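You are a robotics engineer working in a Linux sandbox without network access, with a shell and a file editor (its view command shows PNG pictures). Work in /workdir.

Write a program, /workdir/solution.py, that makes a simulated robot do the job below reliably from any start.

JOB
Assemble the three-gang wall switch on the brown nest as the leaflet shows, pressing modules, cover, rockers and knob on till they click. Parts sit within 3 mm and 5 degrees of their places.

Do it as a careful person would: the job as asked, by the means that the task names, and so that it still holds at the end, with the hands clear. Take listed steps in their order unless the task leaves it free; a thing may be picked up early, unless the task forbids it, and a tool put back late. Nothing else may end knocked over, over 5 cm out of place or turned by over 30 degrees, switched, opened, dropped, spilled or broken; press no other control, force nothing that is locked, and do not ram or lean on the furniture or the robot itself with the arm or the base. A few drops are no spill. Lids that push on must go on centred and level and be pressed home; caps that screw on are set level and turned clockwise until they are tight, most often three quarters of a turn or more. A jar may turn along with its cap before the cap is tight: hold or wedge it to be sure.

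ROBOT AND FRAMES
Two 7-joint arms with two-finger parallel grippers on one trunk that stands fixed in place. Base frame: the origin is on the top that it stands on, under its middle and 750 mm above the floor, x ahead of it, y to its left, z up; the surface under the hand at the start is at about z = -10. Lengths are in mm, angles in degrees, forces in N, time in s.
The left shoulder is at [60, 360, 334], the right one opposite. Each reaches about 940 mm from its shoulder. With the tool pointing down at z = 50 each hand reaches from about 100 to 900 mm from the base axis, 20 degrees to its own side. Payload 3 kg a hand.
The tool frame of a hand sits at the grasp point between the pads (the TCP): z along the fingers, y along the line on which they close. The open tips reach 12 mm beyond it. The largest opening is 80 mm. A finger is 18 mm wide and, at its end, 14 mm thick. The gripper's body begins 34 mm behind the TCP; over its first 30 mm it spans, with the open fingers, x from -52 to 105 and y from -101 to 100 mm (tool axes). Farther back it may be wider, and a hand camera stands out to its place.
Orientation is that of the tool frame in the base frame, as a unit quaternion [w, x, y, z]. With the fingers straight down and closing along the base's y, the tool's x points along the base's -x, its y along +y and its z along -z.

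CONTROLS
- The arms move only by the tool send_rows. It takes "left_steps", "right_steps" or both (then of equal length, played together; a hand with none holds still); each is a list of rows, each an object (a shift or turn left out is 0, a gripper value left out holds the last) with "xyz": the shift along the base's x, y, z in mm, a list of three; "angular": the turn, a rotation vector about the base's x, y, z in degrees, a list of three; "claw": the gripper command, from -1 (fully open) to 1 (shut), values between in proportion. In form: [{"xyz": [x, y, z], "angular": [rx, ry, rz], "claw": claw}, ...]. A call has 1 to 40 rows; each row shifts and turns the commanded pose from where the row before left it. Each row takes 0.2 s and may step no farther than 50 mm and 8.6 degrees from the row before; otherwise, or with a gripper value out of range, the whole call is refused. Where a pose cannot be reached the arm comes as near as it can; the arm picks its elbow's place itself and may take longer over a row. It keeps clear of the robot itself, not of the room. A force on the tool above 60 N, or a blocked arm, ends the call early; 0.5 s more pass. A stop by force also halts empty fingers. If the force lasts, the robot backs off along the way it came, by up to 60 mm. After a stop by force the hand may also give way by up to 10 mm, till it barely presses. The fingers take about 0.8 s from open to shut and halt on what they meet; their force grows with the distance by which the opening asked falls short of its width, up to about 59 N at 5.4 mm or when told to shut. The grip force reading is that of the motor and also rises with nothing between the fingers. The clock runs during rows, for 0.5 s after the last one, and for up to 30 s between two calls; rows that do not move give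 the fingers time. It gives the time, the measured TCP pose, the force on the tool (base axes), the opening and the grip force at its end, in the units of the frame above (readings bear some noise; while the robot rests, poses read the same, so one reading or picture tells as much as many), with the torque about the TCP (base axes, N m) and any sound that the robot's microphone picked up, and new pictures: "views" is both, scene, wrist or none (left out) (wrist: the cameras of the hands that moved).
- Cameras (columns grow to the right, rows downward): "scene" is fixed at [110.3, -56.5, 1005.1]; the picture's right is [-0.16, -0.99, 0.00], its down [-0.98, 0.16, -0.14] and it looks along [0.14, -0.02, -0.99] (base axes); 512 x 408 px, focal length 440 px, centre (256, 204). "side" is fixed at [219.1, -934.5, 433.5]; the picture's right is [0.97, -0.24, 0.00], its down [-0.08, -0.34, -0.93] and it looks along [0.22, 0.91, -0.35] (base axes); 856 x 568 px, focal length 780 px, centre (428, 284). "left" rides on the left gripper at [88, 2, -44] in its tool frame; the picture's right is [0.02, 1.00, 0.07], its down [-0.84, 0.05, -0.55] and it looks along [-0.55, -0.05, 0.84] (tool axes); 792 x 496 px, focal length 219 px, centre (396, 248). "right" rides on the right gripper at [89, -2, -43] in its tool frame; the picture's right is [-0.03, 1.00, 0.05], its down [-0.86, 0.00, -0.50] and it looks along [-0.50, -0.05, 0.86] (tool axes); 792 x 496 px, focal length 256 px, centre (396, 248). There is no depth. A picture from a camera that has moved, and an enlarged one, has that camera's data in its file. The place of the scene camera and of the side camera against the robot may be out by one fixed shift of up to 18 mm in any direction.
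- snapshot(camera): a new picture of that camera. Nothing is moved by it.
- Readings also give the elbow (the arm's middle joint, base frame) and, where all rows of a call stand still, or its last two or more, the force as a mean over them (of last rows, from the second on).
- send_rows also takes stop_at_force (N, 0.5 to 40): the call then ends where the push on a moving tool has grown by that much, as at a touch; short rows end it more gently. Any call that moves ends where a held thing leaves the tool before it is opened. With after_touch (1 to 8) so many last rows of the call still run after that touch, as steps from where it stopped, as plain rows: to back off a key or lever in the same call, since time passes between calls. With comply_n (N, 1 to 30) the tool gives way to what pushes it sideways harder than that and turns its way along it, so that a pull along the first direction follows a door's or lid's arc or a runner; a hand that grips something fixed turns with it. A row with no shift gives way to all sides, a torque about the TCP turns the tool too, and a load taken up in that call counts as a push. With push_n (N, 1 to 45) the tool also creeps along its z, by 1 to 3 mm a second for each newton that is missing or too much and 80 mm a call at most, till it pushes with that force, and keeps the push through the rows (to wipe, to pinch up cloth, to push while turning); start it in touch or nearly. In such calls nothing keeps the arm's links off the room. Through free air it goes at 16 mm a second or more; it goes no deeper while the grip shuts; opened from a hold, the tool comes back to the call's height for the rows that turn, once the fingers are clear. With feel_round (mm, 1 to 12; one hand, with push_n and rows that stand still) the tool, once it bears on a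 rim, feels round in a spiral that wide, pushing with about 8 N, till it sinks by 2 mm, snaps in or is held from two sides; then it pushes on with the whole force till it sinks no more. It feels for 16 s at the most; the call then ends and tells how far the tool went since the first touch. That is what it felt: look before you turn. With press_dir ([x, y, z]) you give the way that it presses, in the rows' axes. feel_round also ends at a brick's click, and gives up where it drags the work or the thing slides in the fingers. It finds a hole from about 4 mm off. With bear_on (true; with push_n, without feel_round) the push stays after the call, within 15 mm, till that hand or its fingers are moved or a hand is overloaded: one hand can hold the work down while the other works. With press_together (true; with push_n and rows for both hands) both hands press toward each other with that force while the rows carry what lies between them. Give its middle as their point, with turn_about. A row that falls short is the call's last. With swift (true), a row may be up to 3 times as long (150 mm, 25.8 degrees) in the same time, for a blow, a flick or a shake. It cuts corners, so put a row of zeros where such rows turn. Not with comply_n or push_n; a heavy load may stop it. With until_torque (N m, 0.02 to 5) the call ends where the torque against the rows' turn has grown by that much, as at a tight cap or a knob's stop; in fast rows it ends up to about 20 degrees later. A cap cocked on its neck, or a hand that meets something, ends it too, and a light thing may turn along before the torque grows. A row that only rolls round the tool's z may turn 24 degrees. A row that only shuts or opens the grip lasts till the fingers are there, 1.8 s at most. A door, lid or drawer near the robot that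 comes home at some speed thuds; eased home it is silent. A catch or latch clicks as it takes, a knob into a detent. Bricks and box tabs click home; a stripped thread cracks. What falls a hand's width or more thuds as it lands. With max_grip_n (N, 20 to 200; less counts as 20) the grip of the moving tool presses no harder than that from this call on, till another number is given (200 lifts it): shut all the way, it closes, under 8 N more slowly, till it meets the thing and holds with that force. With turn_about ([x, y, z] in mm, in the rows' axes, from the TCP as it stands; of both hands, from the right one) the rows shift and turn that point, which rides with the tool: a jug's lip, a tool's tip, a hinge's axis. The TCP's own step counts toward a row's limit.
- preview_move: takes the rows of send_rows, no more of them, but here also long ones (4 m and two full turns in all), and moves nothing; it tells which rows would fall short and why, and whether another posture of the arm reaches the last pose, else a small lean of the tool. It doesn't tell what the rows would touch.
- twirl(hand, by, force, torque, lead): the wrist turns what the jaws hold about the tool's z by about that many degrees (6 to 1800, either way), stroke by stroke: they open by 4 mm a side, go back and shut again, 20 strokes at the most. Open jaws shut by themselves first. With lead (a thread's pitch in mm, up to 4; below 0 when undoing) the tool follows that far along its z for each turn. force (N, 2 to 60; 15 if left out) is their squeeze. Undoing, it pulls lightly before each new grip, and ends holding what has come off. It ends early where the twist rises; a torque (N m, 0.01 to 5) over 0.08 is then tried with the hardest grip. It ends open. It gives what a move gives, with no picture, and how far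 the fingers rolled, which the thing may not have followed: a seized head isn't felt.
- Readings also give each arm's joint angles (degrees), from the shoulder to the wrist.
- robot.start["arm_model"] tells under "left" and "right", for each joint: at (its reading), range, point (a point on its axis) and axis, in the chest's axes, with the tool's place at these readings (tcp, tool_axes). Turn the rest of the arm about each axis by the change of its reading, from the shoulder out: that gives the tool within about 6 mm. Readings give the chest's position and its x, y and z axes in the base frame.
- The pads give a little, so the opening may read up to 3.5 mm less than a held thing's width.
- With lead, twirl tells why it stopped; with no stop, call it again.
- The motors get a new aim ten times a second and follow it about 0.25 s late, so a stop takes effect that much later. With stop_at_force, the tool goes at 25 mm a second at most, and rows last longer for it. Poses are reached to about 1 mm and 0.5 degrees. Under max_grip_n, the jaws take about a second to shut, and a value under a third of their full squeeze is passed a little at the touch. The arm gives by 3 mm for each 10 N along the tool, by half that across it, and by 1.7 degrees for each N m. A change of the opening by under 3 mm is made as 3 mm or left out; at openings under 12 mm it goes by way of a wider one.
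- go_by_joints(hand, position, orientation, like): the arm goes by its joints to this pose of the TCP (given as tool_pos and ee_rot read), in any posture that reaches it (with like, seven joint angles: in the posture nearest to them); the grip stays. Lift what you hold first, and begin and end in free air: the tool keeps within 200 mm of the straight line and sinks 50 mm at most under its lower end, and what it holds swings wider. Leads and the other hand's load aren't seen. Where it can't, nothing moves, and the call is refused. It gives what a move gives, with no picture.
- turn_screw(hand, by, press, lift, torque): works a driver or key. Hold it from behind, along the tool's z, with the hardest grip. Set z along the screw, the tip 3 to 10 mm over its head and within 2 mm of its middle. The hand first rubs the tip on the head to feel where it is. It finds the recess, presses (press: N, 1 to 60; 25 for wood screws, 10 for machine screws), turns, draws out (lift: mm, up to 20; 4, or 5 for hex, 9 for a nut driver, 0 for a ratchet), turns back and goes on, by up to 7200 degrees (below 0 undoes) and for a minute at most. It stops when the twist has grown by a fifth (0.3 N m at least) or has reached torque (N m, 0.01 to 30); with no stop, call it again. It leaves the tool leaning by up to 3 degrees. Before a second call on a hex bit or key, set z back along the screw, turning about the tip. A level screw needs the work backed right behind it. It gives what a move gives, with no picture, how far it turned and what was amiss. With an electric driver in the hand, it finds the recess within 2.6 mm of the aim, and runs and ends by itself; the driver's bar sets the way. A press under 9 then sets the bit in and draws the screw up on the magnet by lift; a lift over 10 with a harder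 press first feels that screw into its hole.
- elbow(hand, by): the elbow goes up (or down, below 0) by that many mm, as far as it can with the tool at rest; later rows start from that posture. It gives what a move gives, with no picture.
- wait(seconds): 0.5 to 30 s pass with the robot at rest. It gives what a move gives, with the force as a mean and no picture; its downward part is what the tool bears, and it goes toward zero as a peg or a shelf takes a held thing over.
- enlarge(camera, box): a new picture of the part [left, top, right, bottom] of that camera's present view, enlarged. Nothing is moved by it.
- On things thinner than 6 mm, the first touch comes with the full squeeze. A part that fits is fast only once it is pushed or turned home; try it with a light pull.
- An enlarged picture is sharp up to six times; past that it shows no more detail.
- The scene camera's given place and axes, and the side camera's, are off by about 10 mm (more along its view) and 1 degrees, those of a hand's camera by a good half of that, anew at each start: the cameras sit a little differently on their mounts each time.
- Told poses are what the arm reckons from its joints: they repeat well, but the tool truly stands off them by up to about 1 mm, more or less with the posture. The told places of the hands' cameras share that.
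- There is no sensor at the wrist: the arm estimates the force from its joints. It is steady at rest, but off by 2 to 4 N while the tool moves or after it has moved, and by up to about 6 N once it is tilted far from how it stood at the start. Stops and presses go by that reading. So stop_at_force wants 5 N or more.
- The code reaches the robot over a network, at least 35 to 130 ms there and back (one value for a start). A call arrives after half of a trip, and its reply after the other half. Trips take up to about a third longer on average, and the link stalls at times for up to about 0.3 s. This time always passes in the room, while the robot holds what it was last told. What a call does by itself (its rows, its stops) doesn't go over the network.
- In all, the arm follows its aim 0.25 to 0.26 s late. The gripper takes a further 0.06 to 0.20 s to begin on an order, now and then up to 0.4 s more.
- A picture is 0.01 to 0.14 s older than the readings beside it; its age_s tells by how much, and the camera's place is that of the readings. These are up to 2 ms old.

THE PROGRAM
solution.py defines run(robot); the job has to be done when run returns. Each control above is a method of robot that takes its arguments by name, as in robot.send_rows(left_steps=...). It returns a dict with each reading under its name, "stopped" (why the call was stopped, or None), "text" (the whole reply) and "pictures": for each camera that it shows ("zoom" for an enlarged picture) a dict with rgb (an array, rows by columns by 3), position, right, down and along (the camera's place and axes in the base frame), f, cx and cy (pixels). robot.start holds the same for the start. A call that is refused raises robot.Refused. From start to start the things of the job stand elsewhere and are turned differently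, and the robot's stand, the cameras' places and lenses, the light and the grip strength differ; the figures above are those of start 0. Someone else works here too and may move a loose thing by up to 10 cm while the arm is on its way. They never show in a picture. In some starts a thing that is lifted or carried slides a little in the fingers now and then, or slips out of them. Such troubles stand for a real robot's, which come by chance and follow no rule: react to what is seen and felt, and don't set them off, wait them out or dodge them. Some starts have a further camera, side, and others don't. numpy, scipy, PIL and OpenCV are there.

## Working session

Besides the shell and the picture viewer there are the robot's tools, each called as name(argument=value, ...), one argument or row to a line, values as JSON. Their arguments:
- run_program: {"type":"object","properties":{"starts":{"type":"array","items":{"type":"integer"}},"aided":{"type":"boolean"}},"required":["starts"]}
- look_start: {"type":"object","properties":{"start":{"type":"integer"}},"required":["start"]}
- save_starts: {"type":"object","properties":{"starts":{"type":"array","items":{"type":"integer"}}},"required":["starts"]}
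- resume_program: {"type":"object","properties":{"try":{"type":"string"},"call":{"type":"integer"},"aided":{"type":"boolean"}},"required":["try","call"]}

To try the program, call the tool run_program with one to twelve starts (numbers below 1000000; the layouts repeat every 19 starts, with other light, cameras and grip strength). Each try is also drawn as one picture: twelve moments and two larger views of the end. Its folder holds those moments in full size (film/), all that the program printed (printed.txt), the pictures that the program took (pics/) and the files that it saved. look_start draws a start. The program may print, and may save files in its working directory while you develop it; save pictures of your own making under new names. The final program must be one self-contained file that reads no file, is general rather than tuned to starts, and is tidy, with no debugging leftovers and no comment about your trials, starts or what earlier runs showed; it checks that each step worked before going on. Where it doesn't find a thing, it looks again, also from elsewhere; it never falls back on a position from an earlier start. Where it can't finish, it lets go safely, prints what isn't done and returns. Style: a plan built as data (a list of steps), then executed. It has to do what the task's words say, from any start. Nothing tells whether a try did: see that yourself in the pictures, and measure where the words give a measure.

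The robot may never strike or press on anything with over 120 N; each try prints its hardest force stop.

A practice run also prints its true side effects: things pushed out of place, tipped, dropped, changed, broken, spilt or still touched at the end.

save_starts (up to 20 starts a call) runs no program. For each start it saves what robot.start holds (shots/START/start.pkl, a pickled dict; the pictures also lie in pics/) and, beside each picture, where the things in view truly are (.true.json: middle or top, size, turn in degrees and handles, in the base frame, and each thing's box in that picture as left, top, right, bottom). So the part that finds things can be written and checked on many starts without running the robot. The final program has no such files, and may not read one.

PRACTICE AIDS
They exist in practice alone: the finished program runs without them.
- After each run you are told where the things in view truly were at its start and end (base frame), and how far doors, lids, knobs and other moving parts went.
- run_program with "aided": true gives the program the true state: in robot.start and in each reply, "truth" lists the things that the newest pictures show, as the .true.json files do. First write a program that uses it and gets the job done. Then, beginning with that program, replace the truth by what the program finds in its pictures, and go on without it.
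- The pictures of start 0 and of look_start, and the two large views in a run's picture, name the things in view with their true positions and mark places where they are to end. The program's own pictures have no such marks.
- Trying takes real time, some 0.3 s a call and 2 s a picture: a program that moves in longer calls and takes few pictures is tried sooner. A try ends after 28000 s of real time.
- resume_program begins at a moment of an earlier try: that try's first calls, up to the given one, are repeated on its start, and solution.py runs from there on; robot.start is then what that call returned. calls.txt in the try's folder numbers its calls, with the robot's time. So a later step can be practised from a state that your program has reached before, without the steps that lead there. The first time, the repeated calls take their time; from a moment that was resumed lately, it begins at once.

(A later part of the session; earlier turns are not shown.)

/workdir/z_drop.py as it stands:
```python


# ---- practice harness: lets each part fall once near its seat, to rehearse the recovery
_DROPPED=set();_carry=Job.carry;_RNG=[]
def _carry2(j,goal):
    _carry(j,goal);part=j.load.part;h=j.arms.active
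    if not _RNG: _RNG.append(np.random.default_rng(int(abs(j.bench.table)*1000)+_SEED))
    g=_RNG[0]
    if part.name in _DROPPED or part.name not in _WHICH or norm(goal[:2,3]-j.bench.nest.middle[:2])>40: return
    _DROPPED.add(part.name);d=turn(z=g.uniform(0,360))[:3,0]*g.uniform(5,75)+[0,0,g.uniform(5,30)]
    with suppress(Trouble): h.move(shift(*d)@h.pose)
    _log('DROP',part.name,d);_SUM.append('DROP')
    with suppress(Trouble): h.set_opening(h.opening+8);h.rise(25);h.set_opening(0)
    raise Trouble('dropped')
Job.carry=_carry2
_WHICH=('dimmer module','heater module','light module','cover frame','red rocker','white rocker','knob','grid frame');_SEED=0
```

View /workdir/v/l.png

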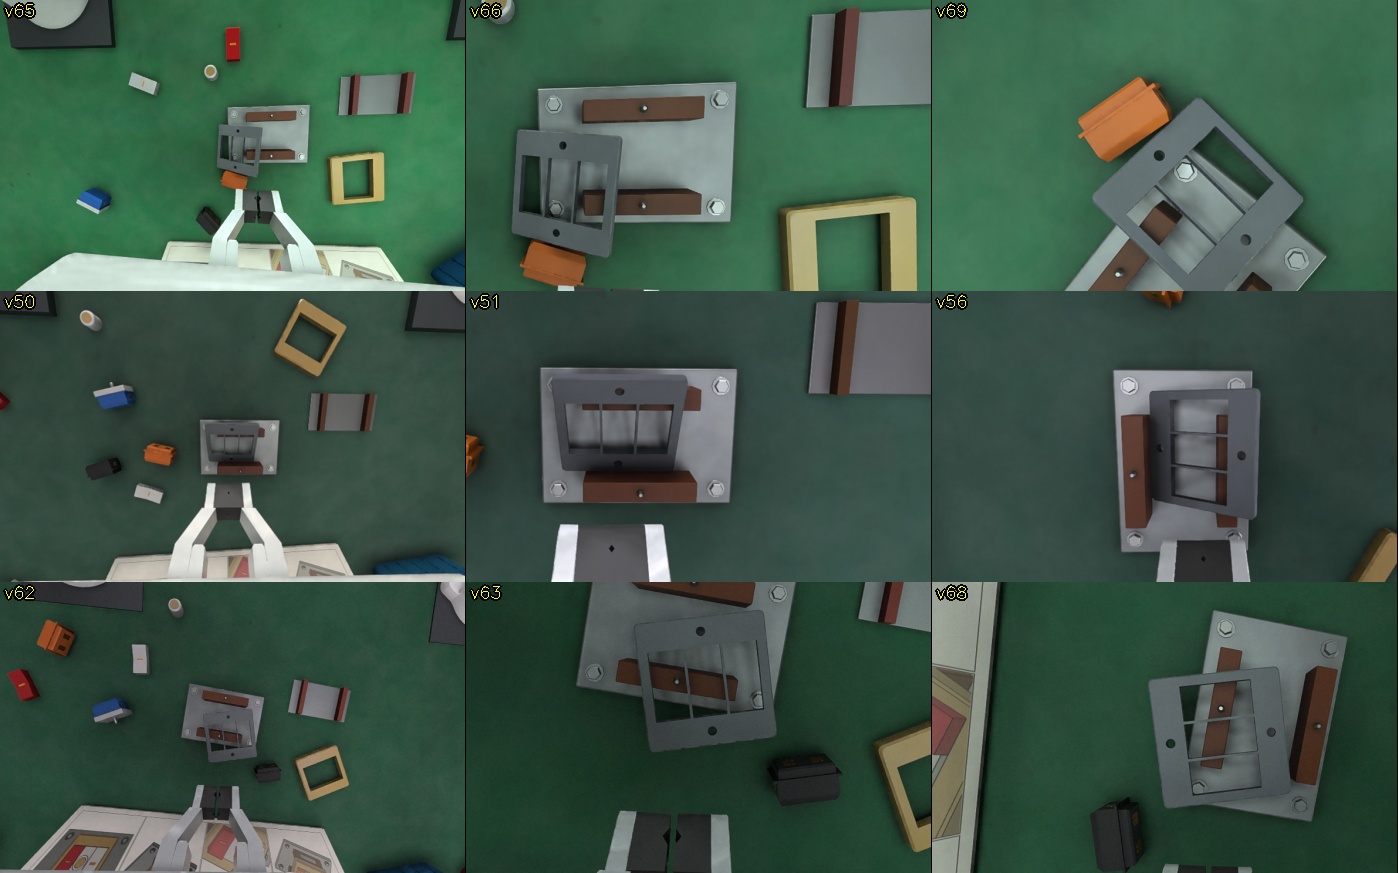

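```bash
cd /workdir && wc src/*.py z_debug.py z_drop.py && cat src/a_geom.py src/b_shapes.py src/c_fit.py
```

```text
   207    908   7542 src/a_geom.py
   200   1251   9384 src/b_shapes.py
   204   1289  10735 src/c_fit.py
   118    809   6380 src/d_colour.py
   100    646   5311 src/e_chain.py
   230   1110  10595 src/f_hand.py
   119    659   6115 src/g_bench.py
   278   1688  14841 src/h_plan.py
   254   1742  14862 src/i_scout.py
   347   1824  17006 src/j_job.py
    67    315   4925 z_debug.py
    16     56    875 z_drop.py
  2140  12297 108571 total
"""Assembles the three-gang wall switch on its nest, as the leaflet shows.

Lengths are in mm, angles in degrees, forces in N. A pose is a 4 x 4 matrix.
"""
import itertools
from contextlib import suppress
from dataclasses import dataclass, replace
from functools import cache, cached_property

import cv2
import numpy as np
from scipy import ndimage
from scipy.spatial import ConvexHull
from scipy.spatial.transform import Rotation

# ----------------------------------------------------------------------------------------------
# Poses and solids
# ----------------------------------------------------------------------------------------------


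def shift(x=0.0, y=0.0, z=0.0):
    pose = np.eye(4)
    pose[:3, 3] = x, y, z
    return pose


def turn(x=0.0, y=0.0, z=0.0):
    """The pose that turns by this rotation vector."""
    pose = np.eye(4)
    pose[:3, :3] = cv2.Rodrigues(np.radians([x, y, z]))[0]
    return pose


def grow(factor):
    return np.diag([factor, factor, factor, 1.0])


def frame(origin, axes):
    pose = shift(*origin)
    pose[:3, :3] = Rotation.from_matrix(np.transpose(axes)).as_matrix()
    return pose


inv = np.linalg.inv


def apply(pose, points):
    return np.asarray(points, float) @ pose[:3, :3].T + pose[:3, 3]


def apply_each(poses, points):
    return points @ poses[:, :3, :3].transpose(0, 2, 1) + poses[:, None, :3, 3]


def norm(vectors):
    return np.linalg.norm(vectors, axis=-1)


def turn_between(a, b):
    """The rotation vector, in base axes, that turns pose a into pose b."""
    return Rotation.from_matrix(b[:3, :3] @ a[:3, :3].T).as_rotvec(degrees=True)


def blend(a, b, share):
    pose = turn(*(share * turn_between(a, b))) @ a
    pose[:3, 3] = a[:3, 3] + share * (b[:3, 3] - a[:3, 3])
    return pose


def nudge(pose, by):
    """The pose shifted by by[:3], turned in place by by[3:6] and grown by by[6] percent."""
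    moved = turn(*by[3:6]) @ pose @ grow(1 + by[6] / 100)
    moved[:3, 3] = pose[:3, 3] + by[:3]
    return moved


def heading(vector):
    return np.degrees(np.arctan2(vector[1], vector[0]))


def size_of(pose):
    return norm(pose[:3, 0])


def rigid(pose):
    return pose @ grow(1 / size_of(pose))


def pointing(position, yaw=0.0, tilt=0.0):
    """A tool pose with the fingers down and the camera toward the robot; a tilt lifts the camera."""
    return shift(*position) @ turn(z=yaw) @ turn(y=180 + tilt)


def lattice(*axes):
    return np.stack(np.meshgrid(*axes, indexing="ij"), -1)


def disc(radius):
    return cv2.getStructuringElement(cv2.MORPH_ELLIPSE, (2 * round(radius) + 1,) * 2)


class Convex:
    """The convex hull of some points, with its face planes and its edges."""

    def __init__(self, points, colour=None):
        self.points, self.colour = np.array(points, float), colour
        hull = ConvexHull(self.points)
        self.planes = np.unique(hull.equations.round(5), axis=0)
        self.edges = []
        for face, neighbours in enumerate(hull.neighbors):
            for corner, other in enumerate(neighbours):
                normals = hull.equations[[face, other], :3]
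                if face < other and normals[0] @ normals[1] < 0.998:
                    self.edges.append((np.delete(hull.simplices[face], corner), normals))

    def span(self, origin, rays, swell=0.0):
        """Where rays from one origin enter and leave, in units of their length."""
        rate = self.planes[:, :3] @ rays.T
        rate[np.abs(rate) < 1e-9] = 1e-9
        at = -(self.planes[:, :3] @ origin + self.planes[:, 3] - swell)[:, None] / rate
        return np.where(rate < 0, at, 0).max(0), np.where(rate > 0, at, np.inf).min(0)

    def distance(self, points):
        """A lower bound of the points' distance; negative inside."""
        return (points @ self.planes[:, :3].T + self.planes[:, 3]).max(-1)


class Shape:
    """A union of convex solids, less some convex holes."""

    def __init__(self, solids, holes=(), spacing=1.5):
        self.solids, self.holes, self.spacing = list(solids), list(holes), spacing
        self.points = np.vstack([solid.points for solid in self.solids])
        self.low, self.high = self.points.min(0), self.points.max(0)
        self.middle = (self.low + self.high) / 2
        self.radius = norm(self.points - self.middle).max()

    def moved(self, pose):
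        def each(bodies):
            return [Convex(apply(pose, body.points), body.colour) for body in bodies]
        return Shape(each(self.solids), each(self.holes), self.spacing)

    def cast(self, origin, rays):
        """For each ray, where it first meets the shape (inf if never) and which solid that is."""
        gaps = [hole.span(origin, rays, 0.01) for hole in self.holes]
        hits = []
        for solid in self.solids:
            enter, leave = solid.span(origin, rays)
            for begin, end in gaps * 2:
                enter = np.where((begin <= enter) & (enter < end), end, enter)
            hits.append(np.where(enter < leave, enter, np.inf))
        return np.min(hits, 0), np.argmin(hits, 0)

    def heights(self, pose, places):
        """How high the shape at this pose reaches over some places; -inf beside it."""
        above = np.append(pose[:2, 3], 1e5)
        rays = np.column_stack([places, np.zeros(len(places))]) - above
        return 1e5 * (1 - self.cast(apply(inv(pose), above), rays @ inv(pose)[:3, :3].T)[0])

    def resting(self, attitude, place, level):
        """The pose with this attitude that has its middle over a place and its lowest point at a level."""
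        pose = shift(*(place[:2] - apply(attitude, self.middle)[:2])) @ attitude
        return shift(z=level - apply(pose, self.points)[:, 2].min()) @ pose

    @cached_property
    def edge_samples(self):
        """Points along all edges, with the edge's direction and the normals of its two faces."""
        points, tangents, normals = [], [], []
        for body in self.solids + self.holes:
            for ends, pair in body.edges:
                a, b = body.points[ends]
                length = norm(b - a)
                count = int(length / self.spacing + 0.6)
                for share in (np.arange(count) + 0.5) / max(count, 1):
                    points.append(a + share * (b - a))
                    tangents.append((b - a) / length)
                    normals.append(pair)
        points = np.array(points)
        real = np.ones(len(points), bool)
        for hole in self.holes:
            real &= hole.distance(points) > -0.02
        return points[real], np.array(tangents)[real], np.array(normals)[real]


def outline(width, length, z, radius=0.0, at=(0, 0), steps=4):
    """The corners of a level rectangle, rounded if a radius is given."""
    points = []
    for sx, sy in itertools.product((-1, 1), repeat=2):
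        for angle in np.linspace(0, np.pi / 2, steps + 1) if radius else [0]:
            points.append([at[0] + sx * (width / 2 - radius + radius * np.cos(angle)),
                           at[1] + sy * (length / 2 - radius + radius * np.sin(angle)), z])
    return points


def circle(diameter, z, at=(0, 0), steps=16):
    angles = np.arange(steps) * 2 * np.pi / steps
    return [[at[0] + diameter / 2 * np.cos(a), at[1] + diameter / 2 * np.sin(a), z] for a in angles]


def block(width, length, low, high, radius=0.0, at=(0, 0)):
    return outline(width, length, low, radius, at) + outline(width, length, high, radius, at)


def rod(diameter, low, high, at=(0, 0), steps=16):
    return circle(diameter, low, at, steps) + circle(diameter, high, at, steps)


# ----------------------------------------------------------------------------------------------
# What the things look like, at their nominal size
# Seen from the nest's label, x points to the right, y away and z up.
# ----------------------------------------------------------------------------------------------

BAR_TOP, GRID_TOP, SLOT_PITCH, STAND_TOP, WINDOW = 33.4, 38.2, 22.9, 12.0, 48.85
LEAFLET_FACE = shift(z=5) @ turn(x=60)


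def finger_shape():
    """The finger on the tool's +y side, at an opening of zero."""
    def layer(half_width, inner, outer):
        corner = [(half_width - 4.12 * (1 - np.cos(a)), 11.94 - 4.12 * (1 - np.sin(a)))
                  for a in np.linspace(0, np.pi / 2, 5)]
        return [[side * x, y, z] for x, z in corner + [(half_width, -5.53)]
                for side in (-1, 1) for y in (inner, outer)]
    shank = [[side * x, y, z] for side in (-1, 1) for x, y, z in
             ((9.03, 7.99, -6), (9.03, 15.6, -6), (10.37, 18.24, -24), (10.37, 26.11, -24))]
    vee = ((-2.28, -0.03), (2.28, -0.03), (0, 1.51))
    grooves = [Convex([[u, y, z] for u, y in vee for z in (-5.53, 11.94)]),
               Convex([[x, y, 3.3 + u] for u, y in vee for x in (-8.71, 8.71)])]
    return Shape([Convex(layer(8.71, -0.03, 9.46), "black"), Convex(layer(8.77, 9.46, 14.36), "white"),
                  Convex(shank, "white")], grooves, 1.0)


def nest_shape():
    solids = [Convex(block(139.2, 99.6, 1, 7) + block(137.2, 97.6, 0, 8), "steel"),
              Convex(block(44.4, 1, 13.9, 26.2, at=(0, -37.25)), "white")]
    solids += [Convex(block(74.9, 13.55, 8, BAR_TOP, at=(0, y)), "brown") for y in (-30.87, 30.87)]
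    return Shape(solids, spacing=2.5)


def stand_shape():
    rails = [Convex(block(8, 60, 3, STAND_TOP, at=(x, 0)), "brown") for x in (-37, 37)]
    return Shape([*rails, Convex(block(114, 62, 0, 3), "steel")], spacing=2.5)


def leaflet_shape():
    return Shape([Convex(block(420, 300, -3, 0, at=(0, 150)), "white")], spacing=10).moved(LEAFLET_FACE)


def grid_shape():
    slots = [Convex(block(21.5, 43.3, 0, 4.8, at=(k * SLOT_PITCH, 0))) for k in (-1, 0, 1)]
    bores = [Convex(rod(5.6, 0, 4.8, (0, y), 12)) for y in (-30.87, 30.87)]
    return Shape([Convex(block(79.9, 79.9, 0, 4.8, 3.1), "grey")], slots + bores, 2.5)


def module_solids(colour):
    return [Convex(outline(17.6, 38.45, -18.2) + block(21.2, 42.8, -13.2, 0), colour),
            Convex(block(22.35, 47.8, 0, 1.7), colour)]


def switch_shape(colour):
    head = Convex(block(18.9, 39.95, 1.7, 7.35) + outline(17, 37.8, 8.75), colour)
    marks = [Convex(block(8, 8, 8.2, 8.8, at=(0, y)), "orange") for y in (-10, 10)]
    return Shape(module_solids(colour) + [head] + marks)


def dimmer_shape():
    return Shape(module_solids("blue") + [Convex(block(22.3, 47.8, 1.7, 9.3), "white"),
                                          Convex(rod(6, 9.3, 17.6) + circle(3.6, 19.8), "steel")])


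def rocker_shape(colour):
    halves = [Convex([[x, side * y, z] for x in (-11.25, 11.25)
                      for y, z in ((-4, 0.3), (-4, 6.8), (0, 0), (23.9, 0), (23.9, 8.85))], colour)
              for side in (-1, 1)]
    return Shape(halves + [Convex(block(9.7, 2.5, 6.8, 7.35), "amber")], [Convex(block(19.5, 40.6, 0, 5))])


def knob_shape():
    rings = [(21.1, 0)] + [(18.1 + 3 * np.cos(a), 12.5 + 1.5 * np.sin(a)) for a in np.linspace(0, np.pi / 2, 5)]
    body = Convex([point for diameter, z in rings for point in circle(diameter, z, steps=24)], "white")
    return Shape([body, Convex(rod(15.1, 13, 14.05, steps=24), "tan")], [Convex(rod(6.4, 0, 9))])


def cover_shape():
    body = Convex(block(86, 86, 0, 9.35, 4.3) + outline(82.7, 82.7, 11, 4), "tan")
    return Shape([body], [Convex(block(69.15, WINDOW, 3.9, 11)), Convex(block(80.6, 80.6, 0, 3.9, 3))], 2.5)


def box(*spans):
    return Convex(lattice(*spans).reshape(-1, 3))


def skin(spans, spacing=16):
    """Points all over the faces of a box."""
    points = lattice(*(np.linspace(low, high, int((high - low) / spacing) + 2) for low, high in spans))
    outer = np.ones(points.shape[:3], bool)
    outer[1:-1, 1:-1, 1:-1] = False
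    return points[outer]


FINGER = finger_shape()
KNUCKLE = Shape([box((-11, 11), (2, 27), (-37, -24))])
PALM_BOXES = (((-20, 20), (-101, 101), (-45, -34)), ((-30, 30), (-102, 102), (-100, -45)),
              ((-52, -26), (-13, 13), (-92, -48)))
PALM = Shape([box(*spans) for spans in PALM_BOXES])
CAMERA_BOXES = (((72, 105), (-20, 20), (-87, -55)), ((35, 66), (-7, 7), (-110, -79)))
HAND_POINTS = np.vstack([*map(skin, PALM_BOXES + CAMERA_BOXES), *(circle(96, z) for z in range(-260, -99, 32))])
EASEL = Shape([Convex(outline(424, 196, 0, at=(0, 96)) + outline(424, 8, 5, at=(0, 3))
                      + outline(424, 10, 266, at=(0, 154)))])
ARM_PLATE = Shape([Convex(block(258, 196, -25, 0, at=(-31, 0)), "grey")])
ARM_BASE = Shape([Convex(rod(130, -25, 400)),
                  Convex(circle(146, 0) + outline(60, 185, 0, at=(-125, 0)) + circle(130, 140)
                         + outline(60, 120, 100, at=(-125, 0)))])
POST = Shape([Convex(rod(104, -25, 12)), Convex(rod(56, 0, 500))])


@dataclass(frozen=True)
class Pinch:
    """Two faces by which a part can be held. The fingertips should reach `bite` below its point."""
    point: tuple
    axis: tuple
    width: float
    bite: float
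    cost: float = 0.0
    tilts: tuple = (-27, -24, -21, -12, 0, 12, 24, 36, 48)


@dataclass(frozen=True)
class Push:
    """A way to press on a seated part: the fingers' yaw from the part's y, opening and sideways offset."""
    yaw: float
    opening: float
    offset: float = 0.0


@dataclass(eq=False)
class Thing:
    name: str
    shape: Shape
    badge: tuple = ()       # the colours by which it is spotted
    rests: tuple = ((0, 0),)    # the turns about its x and y with which it can lie
    pinches: tuple = ()
    pushes: tuple = ()
    drop: float = 0.0       # how far over its seat it may be let go
    folds: int = 2          # its symmetry about z; 1 if it has to keep facing the robot
    leans: tuple = ()       # steep leans from which it still falls upright when it is set down
    levels: tuple = (0,)    # how far over the table it may be laid out
    pose: np.ndarray = None     # None while it is not known where it lies
    last_place: np.ndarray = None
    seated: bool = False

    @property
    def middle(self):
        return apply(self.pose, self.shape.middle)

    def alike(self, pose):
        return [pose @ turn(z=360 * k / self.folds) for k in range(self.folds)]

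    def nearest_alike(self, pose, other):
        """Of the poses that look the same as the given one, the nearest to another."""
        spin = heading(inv(pose)[:3, :3] @ other[:3, 0])
        return pose @ turn(z=spin if self.folds > 2 else round(spin / 180) * 180)


def make_things():
    x, y, z = np.eye(3)
    faces = ((0, 0), (0, 87), (0, 180), (87, 0))

    def module(name, shape, badge, top, width, rests, pushes):
        pinches = (Pinch((0, 0, 4), y, 47.7, 11),
                   *(Pinch((0, along, 6), x, width, 3.5, 1 + abs(along) / 4) for along in (0, -13, 13)),
                   *(Pinch((0, side * 13, (top - 18.2) / 2), z, top + 18.2, 9, 2) for side in (-1, 1)))
        return Thing(name, shape, badge, rests, pinches, pushes, drop=11.5)

    def rocker(colour):
        pinches = (Pinch((0, 0, 4.4), y, 47.8, 3.4),
                   *(Pinch((0, along, 4.4), x, 22.5, 3.4, 1 + abs(along) / 4) for along in (0, -14, 14, -21, 21)))
        return Thing(f"{colour} rocker", rocker_shape(colour), (colour,), faces, pinches,
                     (Push(0, 14), Push(90, 0)), drop=6, leans=(28, 40))

    on_switch = (Push(0, 10), Push(90, 0), Push(90, 0, 4.5))
    grid_pinches = (Pinch((0, 0, 2.4), x, 24.25, 8),
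                    *(Pinch((0, side * 30.8, 2.4), y, 18.1, 8, 3) for side in (-1, 1)))
    cover_pinches = (*(Pinch((along, side * 33.7, 8), y, 18.6, 2, abs(along) / 7)
                       for side in (-1, 1) for along in (0, -20, 20)),
                     *(Pinch((side * 38.8, 0, 8), x, 8.4, 2, 0.5) for side in (-1, 1)))
    knob_pinches = (*(Pinch((0, 0, 7), turn(z=yaw)[:3, 1], 21.05, 5.5) for yaw in range(0, 180, 30)),
                    *(Pinch(apply(turn(z=yaw), (off, 0, 11)), turn(z=yaw)[:3, 1], 21.05, 4, 2 * off, (56,))
                      for off in (7, 9) for yaw in range(0, 360, 4)))
    things = (
        Thing("nest", nest_shape(), ("steel", "brown"), folds=1),
        Thing("cover frame", cover_shape(), ("tan",), faces[::2], cover_pinches,
              (Push(0, 54), Push(90, 72)), drop=11, leans=(68, 74)),
        Thing("grid frame", grid_shape(), ("grey", "steel"), faces[:1], grid_pinches,
              (Push(0, 52, 14),), drop=0.5, folds=1, levels=(0, STAND_TOP)),
        module("dimmer module", dimmer_shape(), ("blue", "white"), 9.3, 22.3, faces + ((0, 135),),
               (Push(0, 15), Push(90, 11))),
        module("heater module", switch_shape("orange"), ("orange",), 8.75, 18.9, faces, on_switch),
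        module("light module", switch_shape("black"), ("black", "grey"), 8.75, 18.9, faces, on_switch),
        rocker("red"),
        Thing("knob", knob_shape(), ("tan", "white"), faces[:3], knob_pinches,
              (Push(0, 0), Push(90, 0)), drop=3, folds=12, leans=(28, 40)),
        rocker("white"),
    )
    return {thing.name: thing for thing in things}


# ----------------------------------------------------------------------------------------------
# Fitting shapes to pictures
# ----------------------------------------------------------------------------------------------


class View:
    """A picture with its camera's pose (x right, y down, z ahead), the shapes that screen parts of it,
    its colour cast and the tint that the mat has in it."""

    def __init__(self, rgb, pose, focal, centre, screens=(), cast=0.0, mat=None):
        self.rgb, self.pose, self.focal, self.cast, self.mat = rgb, pose, focal, cast, mat
        self.centre, self.screens = np.array(centre, float), list(screens)
        self.size = np.array(rgb.shape[1::-1])
        self.slopes = {}

    def project(self, points):
        seen = apply(inv(self.pose), points)
        return self.centre + self.focal * seen[..., :2] / np.maximum(seen[..., 2:], 1e-3)

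    def rays(self, pixels):
        flat = (np.asarray(pixels, float) - self.centre) / self.focal
        return np.concatenate([flat, np.ones_like(flat[..., :1])], -1) @ self.pose[:3, :3].T

    def on_level(self, pixels, z):
        rays = self.rays(pixels)
        return self.pose[:3, 3] + rays * (z - self.pose[2, 3]) / np.minimum(rays[..., 2:], -1e-3)

    def pixels_per_mm(self, point):
        return self.focal / max(apply(inv(self.pose), point)[2], 1.0)

    def contains(self, pixels, margin=0):
        return np.all((pixels >= margin) & (pixels <= self.size - 1 - margin), -1)

    def hidden(self, points, screens):
        covered = np.zeros(len(points), bool)
        for shape, pose in screens:
            origin = apply(inv(pose), self.pose[:3, 3])
            rays = apply(inv(pose), points) - origin
            near = norm(np.cross(rays, shape.middle - origin)) < shape.radius * norm(rays)
            if near.any():
                covered[near] |= shape.cast(origin, rays[near])[0] < 1 - 0.3 / norm(rays[near])
        return covered

    @cached_property
    def smooth(self):
        return cv2.GaussianBlur(self.rgb.astype(np.float32), (0, 0), np.clip(self.focal / 800, 0.6, 1.5))

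    def tones(self, pixels):
        """Red over green, blue over green and lightness, as logarithms, less the camera's cast."""
        columns, rows = np.moveaxis(np.clip(pixels + 0.5, 0, self.size - 1).astype(int), -1, 0)
        channels = np.moveaxis(self.smooth[rows, columns] + 4, -1, 0)
        red, green, blue = np.log(np.maximum(channels, 0.22 * channels.max(0)))
        return np.stack([red - green, blue - green, (red + green + blue) / 3], -1) - self.cast

    def slope(self, blur):
        """The colour steps along the picture's columns and rows, at this blur in pixels."""
        if blur not in self.slopes:
            tone = np.log(cv2.GaussianBlur(self.rgb.astype(np.float32), (0, 0), 0.7) + 20)
            tone = cv2.GaussianBlur(tone, (0, 0), blur)
            gain = np.hypot(blur, 1.0) * 2.5 / 8
            self.slopes[blur] = [gain * cv2.Sobel(tone, cv2.CV_32F, *axis) for axis in ((1, 0), (0, 1))]
        return self.slopes[blur]


def trace(view, shape, pose, pixels):
    """For each pixel, the depth at which it shows the shape and the index of that solid; or inf and -1."""
    back = inv(pose)
    origin, rays = apply(back, view.pose[:3, 3]), view.rays(pixels) @ back[:3, :3].T
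    near = norm(np.cross(rays, shape.middle - origin)) < shape.radius * norm(rays)
    depths, solids = np.full(near.shape, np.inf), np.full(near.shape, -1)
    if near.any():
        depths[near], solids[near] = shape.cast(origin, rays[near])
    return depths, np.where(np.isfinite(depths), solids, -1)


def render(view, shape, pose, pixels):
    return trace(view, shape, pose, pixels)[1]


def sample(image, pixels):
    pixels = pixels.astype(np.float32)
    return cv2.remap(image, pixels[..., 0], pixels[..., 1], cv2.INTER_LINEAR)


class EdgeProbe:
    """The edges that one view shows across the visible edges of a shape at a supposed pose."""

    def __init__(self, view, shape, pose, reach, grain):
        self.view = view
        points, tangents, normals = shape.edge_samples
        facing = np.einsum("nij,nj->ni", normals, apply(inv(pose), view.pose[:3, 3]) - points) > 0
        rim = facing[:, 0] != facing[:, 1]
        bend = np.einsum("ni,ni->n", normals[:, 0], normals[:, 1])
        world = apply(pose, points)
        use = (rim | (bend < 0.9)) & view.contains(view.project(world), 4)
        others = [screen for screen in view.screens if screen[0] is not shape]
        use[use] = ~view.hidden(world[use], [(shape, pose), *others])
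        self.index = np.flatnonzero(use)
        self.points = points[use]
        if not use.any():
            return
        self.pixels = view.project(world[use])
        along = view.project(apply(pose, self.points + 0.1 * tangents[use])) - self.pixels
        self.scale = view.pixels_per_mm(apply(pose, shape.middle))
        self.weight = np.clip(norm(along) / (0.1 * self.scale), 0.05, 1)
        along /= norm(along)[:, None] + 1e-9
        self.across = along[:, ::-1] * [1, -1]
        sides = [render(view, shape, pose, self.pixels + side * self.scale * self.across) for side in (-0.2, 0.2)]
        self.weight *= np.where(np.minimum(*sides) < 0, 1.0, 0.4)
        blur = max(0.7, round(2 * grain * self.scale) / 2)
        pace = max(0.5, blur / 2)
        count = int(reach * self.scale / pace) + 3
        self.pace = pace / self.scale
        self.offsets = np.arange(-count, count + 1) * self.pace
        line = self.pixels[:, None] + self.scale * self.offsets[:, None] * self.across[:, None]
        taps = np.linspace(-0.4, 0.4, 5) * shape.spacing * self.scale
        dx, dy = (np.mean([sample(image, line + tap * along[:, None]) for tap in taps], 0)
                  for image in view.slope(blur))
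        step, skew = (norm(dx * way[:, None, :1] + dy * way[:, None, 1:]) for way in (self.across, along))
        before, after = np.roll(step, 1, 1), np.roll(step, -1, 1)
        peak = (step > before) & (step >= after)
        peak[:, [0, -1]] = False
        strength = step ** 2 / (step ** 2 + 0.12 ** 2) * np.clip(1 - 4 * (skew / (step + 1e-6)) ** 2, 0, 1)
        self.strength = np.where(peak, strength, 0)
        bow = np.minimum(before - 2 * step + after, -1e-6)
        self.places = self.offsets + self.pace * np.clip((before - after) / (2 * bow), -0.5, 0.5)

    def moves(self, pose):
        """How far each sample moves across its edge if the shape has this pose."""
        pixels = self.view.project(apply(pose, self.points))
        return np.einsum("ni,ni->n", pixels - self.pixels, self.across) / self.scale

    def support(self, width):
        """For each sample and offset, how near and how clear the next edge is."""
        taps = np.arange(-int(3 * width / self.pace), int(3 * width / self.pace) + 1) * self.pace
        return np.exp(ndimage.grey_dilation(np.log(self.strength + 1e-3), mode="nearest",
                                            structure=-0.5 * (taps[None] / width) ** 2))

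    def nearest(self, moves, width):
        """The likeliest edge for each sample: its offset and its support."""
        support = self.strength * np.exp(-0.5 * ((self.places - moves[:, None]) / width) ** 2)
        best = (np.arange(len(moves)), support.argmax(1))
        return self.places[best], support[best]


def align(sights, spread, reach):
    """Finds the small correction that best lays shapes' edges onto the edges in pictures.

    sights: (view, shape, function from the correction to the shape's pose) for each shape seen.
    spread: how large each entry of the correction may be; reach: how far edges may be off, in mm.
    Returns the correction and the share of the edges that the pictures bear out.
    """
    return max((align_within(sights, np.array(spread, float), share, share * reach) for share in (0.25, 1)),
               key=lambda fit: fit[1])


def align_within(sights, spread, share, reach):
    """Searches that share of the spread at random, then refines the best correction in ever finer stages."""
    free = np.flatnonzero(spread)
    value, quality = np.zeros(len(spread)), 0.0
    random = np.random.default_rng(0)
    for stage, span in enumerate((reach, max(reach / 3, 1.0), 1.0)):
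        probes, slopes = [], []
        for view, shape, pose_at in sights:
            probe = EdgeProbe(view, shape, pose_at(value), span, min(span / 8, 0.1 + span / 25))
            if len(probe.points):
                probes.append(probe)
                slopes.append(np.stack([100 * probe.moves(pose_at(value + 0.01 * spread * unit))
                                        for unit in np.eye(len(spread))[free]], 1))
        if not probes:
            return value, 0.0
        slope, weight = np.vstack(slopes), np.concatenate([probe.weight for probe in probes])
        fine = max(0.2, 0.8 / max(probe.scale for probe in probes))
        change = np.zeros(len(free))
        if stage == 0:
            tries = np.vstack([change, random.uniform(-share, share, (int(4000 * share), len(free)))])
            for width, scatter in ((span / 5, 0.25), (span / 7, 0.15), (span / 10, 0.08), (span / 14, 0)):
                score = np.zeros(len(tries))
                for probe, part in zip(probes, slopes):
                    support = probe.support(max(width, fine)) * probe.weight[:, None]
                    support[:, [0, -1]] = 0
                    cell = ((part @ tries.T - probe.offsets[0]) / probe.pace + 0.5).astype(int)
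                    score += np.take_along_axis(support, cell.clip(0, support.shape[1] - 1), 1).sum(0)
                best = tries[np.argsort(-score)[:30]]
                change = best[0]
                tries = np.vstack([best, np.repeat(best, 50, 0)
                                   + random.normal(0, share * scatter, (1500, len(free)))])
        for width in np.geomspace(max(span / 8, 1.5 * fine), max(span / 16, fine), 6):
            found = [probe.nearest(part @ change, width) for probe, part in zip(probes, slopes)]
            places, support = (np.concatenate(column) for column in zip(*found))
            trust = slope.T * (weight * support / (4 * width ** 2))
            change = np.linalg.solve(trust @ slope + np.eye(len(free)),
                                     trust @ places - value[free] / spread[free])
            quality = weight @ support / weight.sum()
        value[free] += change * spread[free]
    return value, quality


def fit_pose(views, shape, pose, spread, reach):
    """The pose near the given one at which the views show the shape, and how well they do."""
    value, quality = align([(view, shape, lambda by: nudge(pose, by)) for view in views], spread, reach)
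    return nudge(pose, value), quality
```

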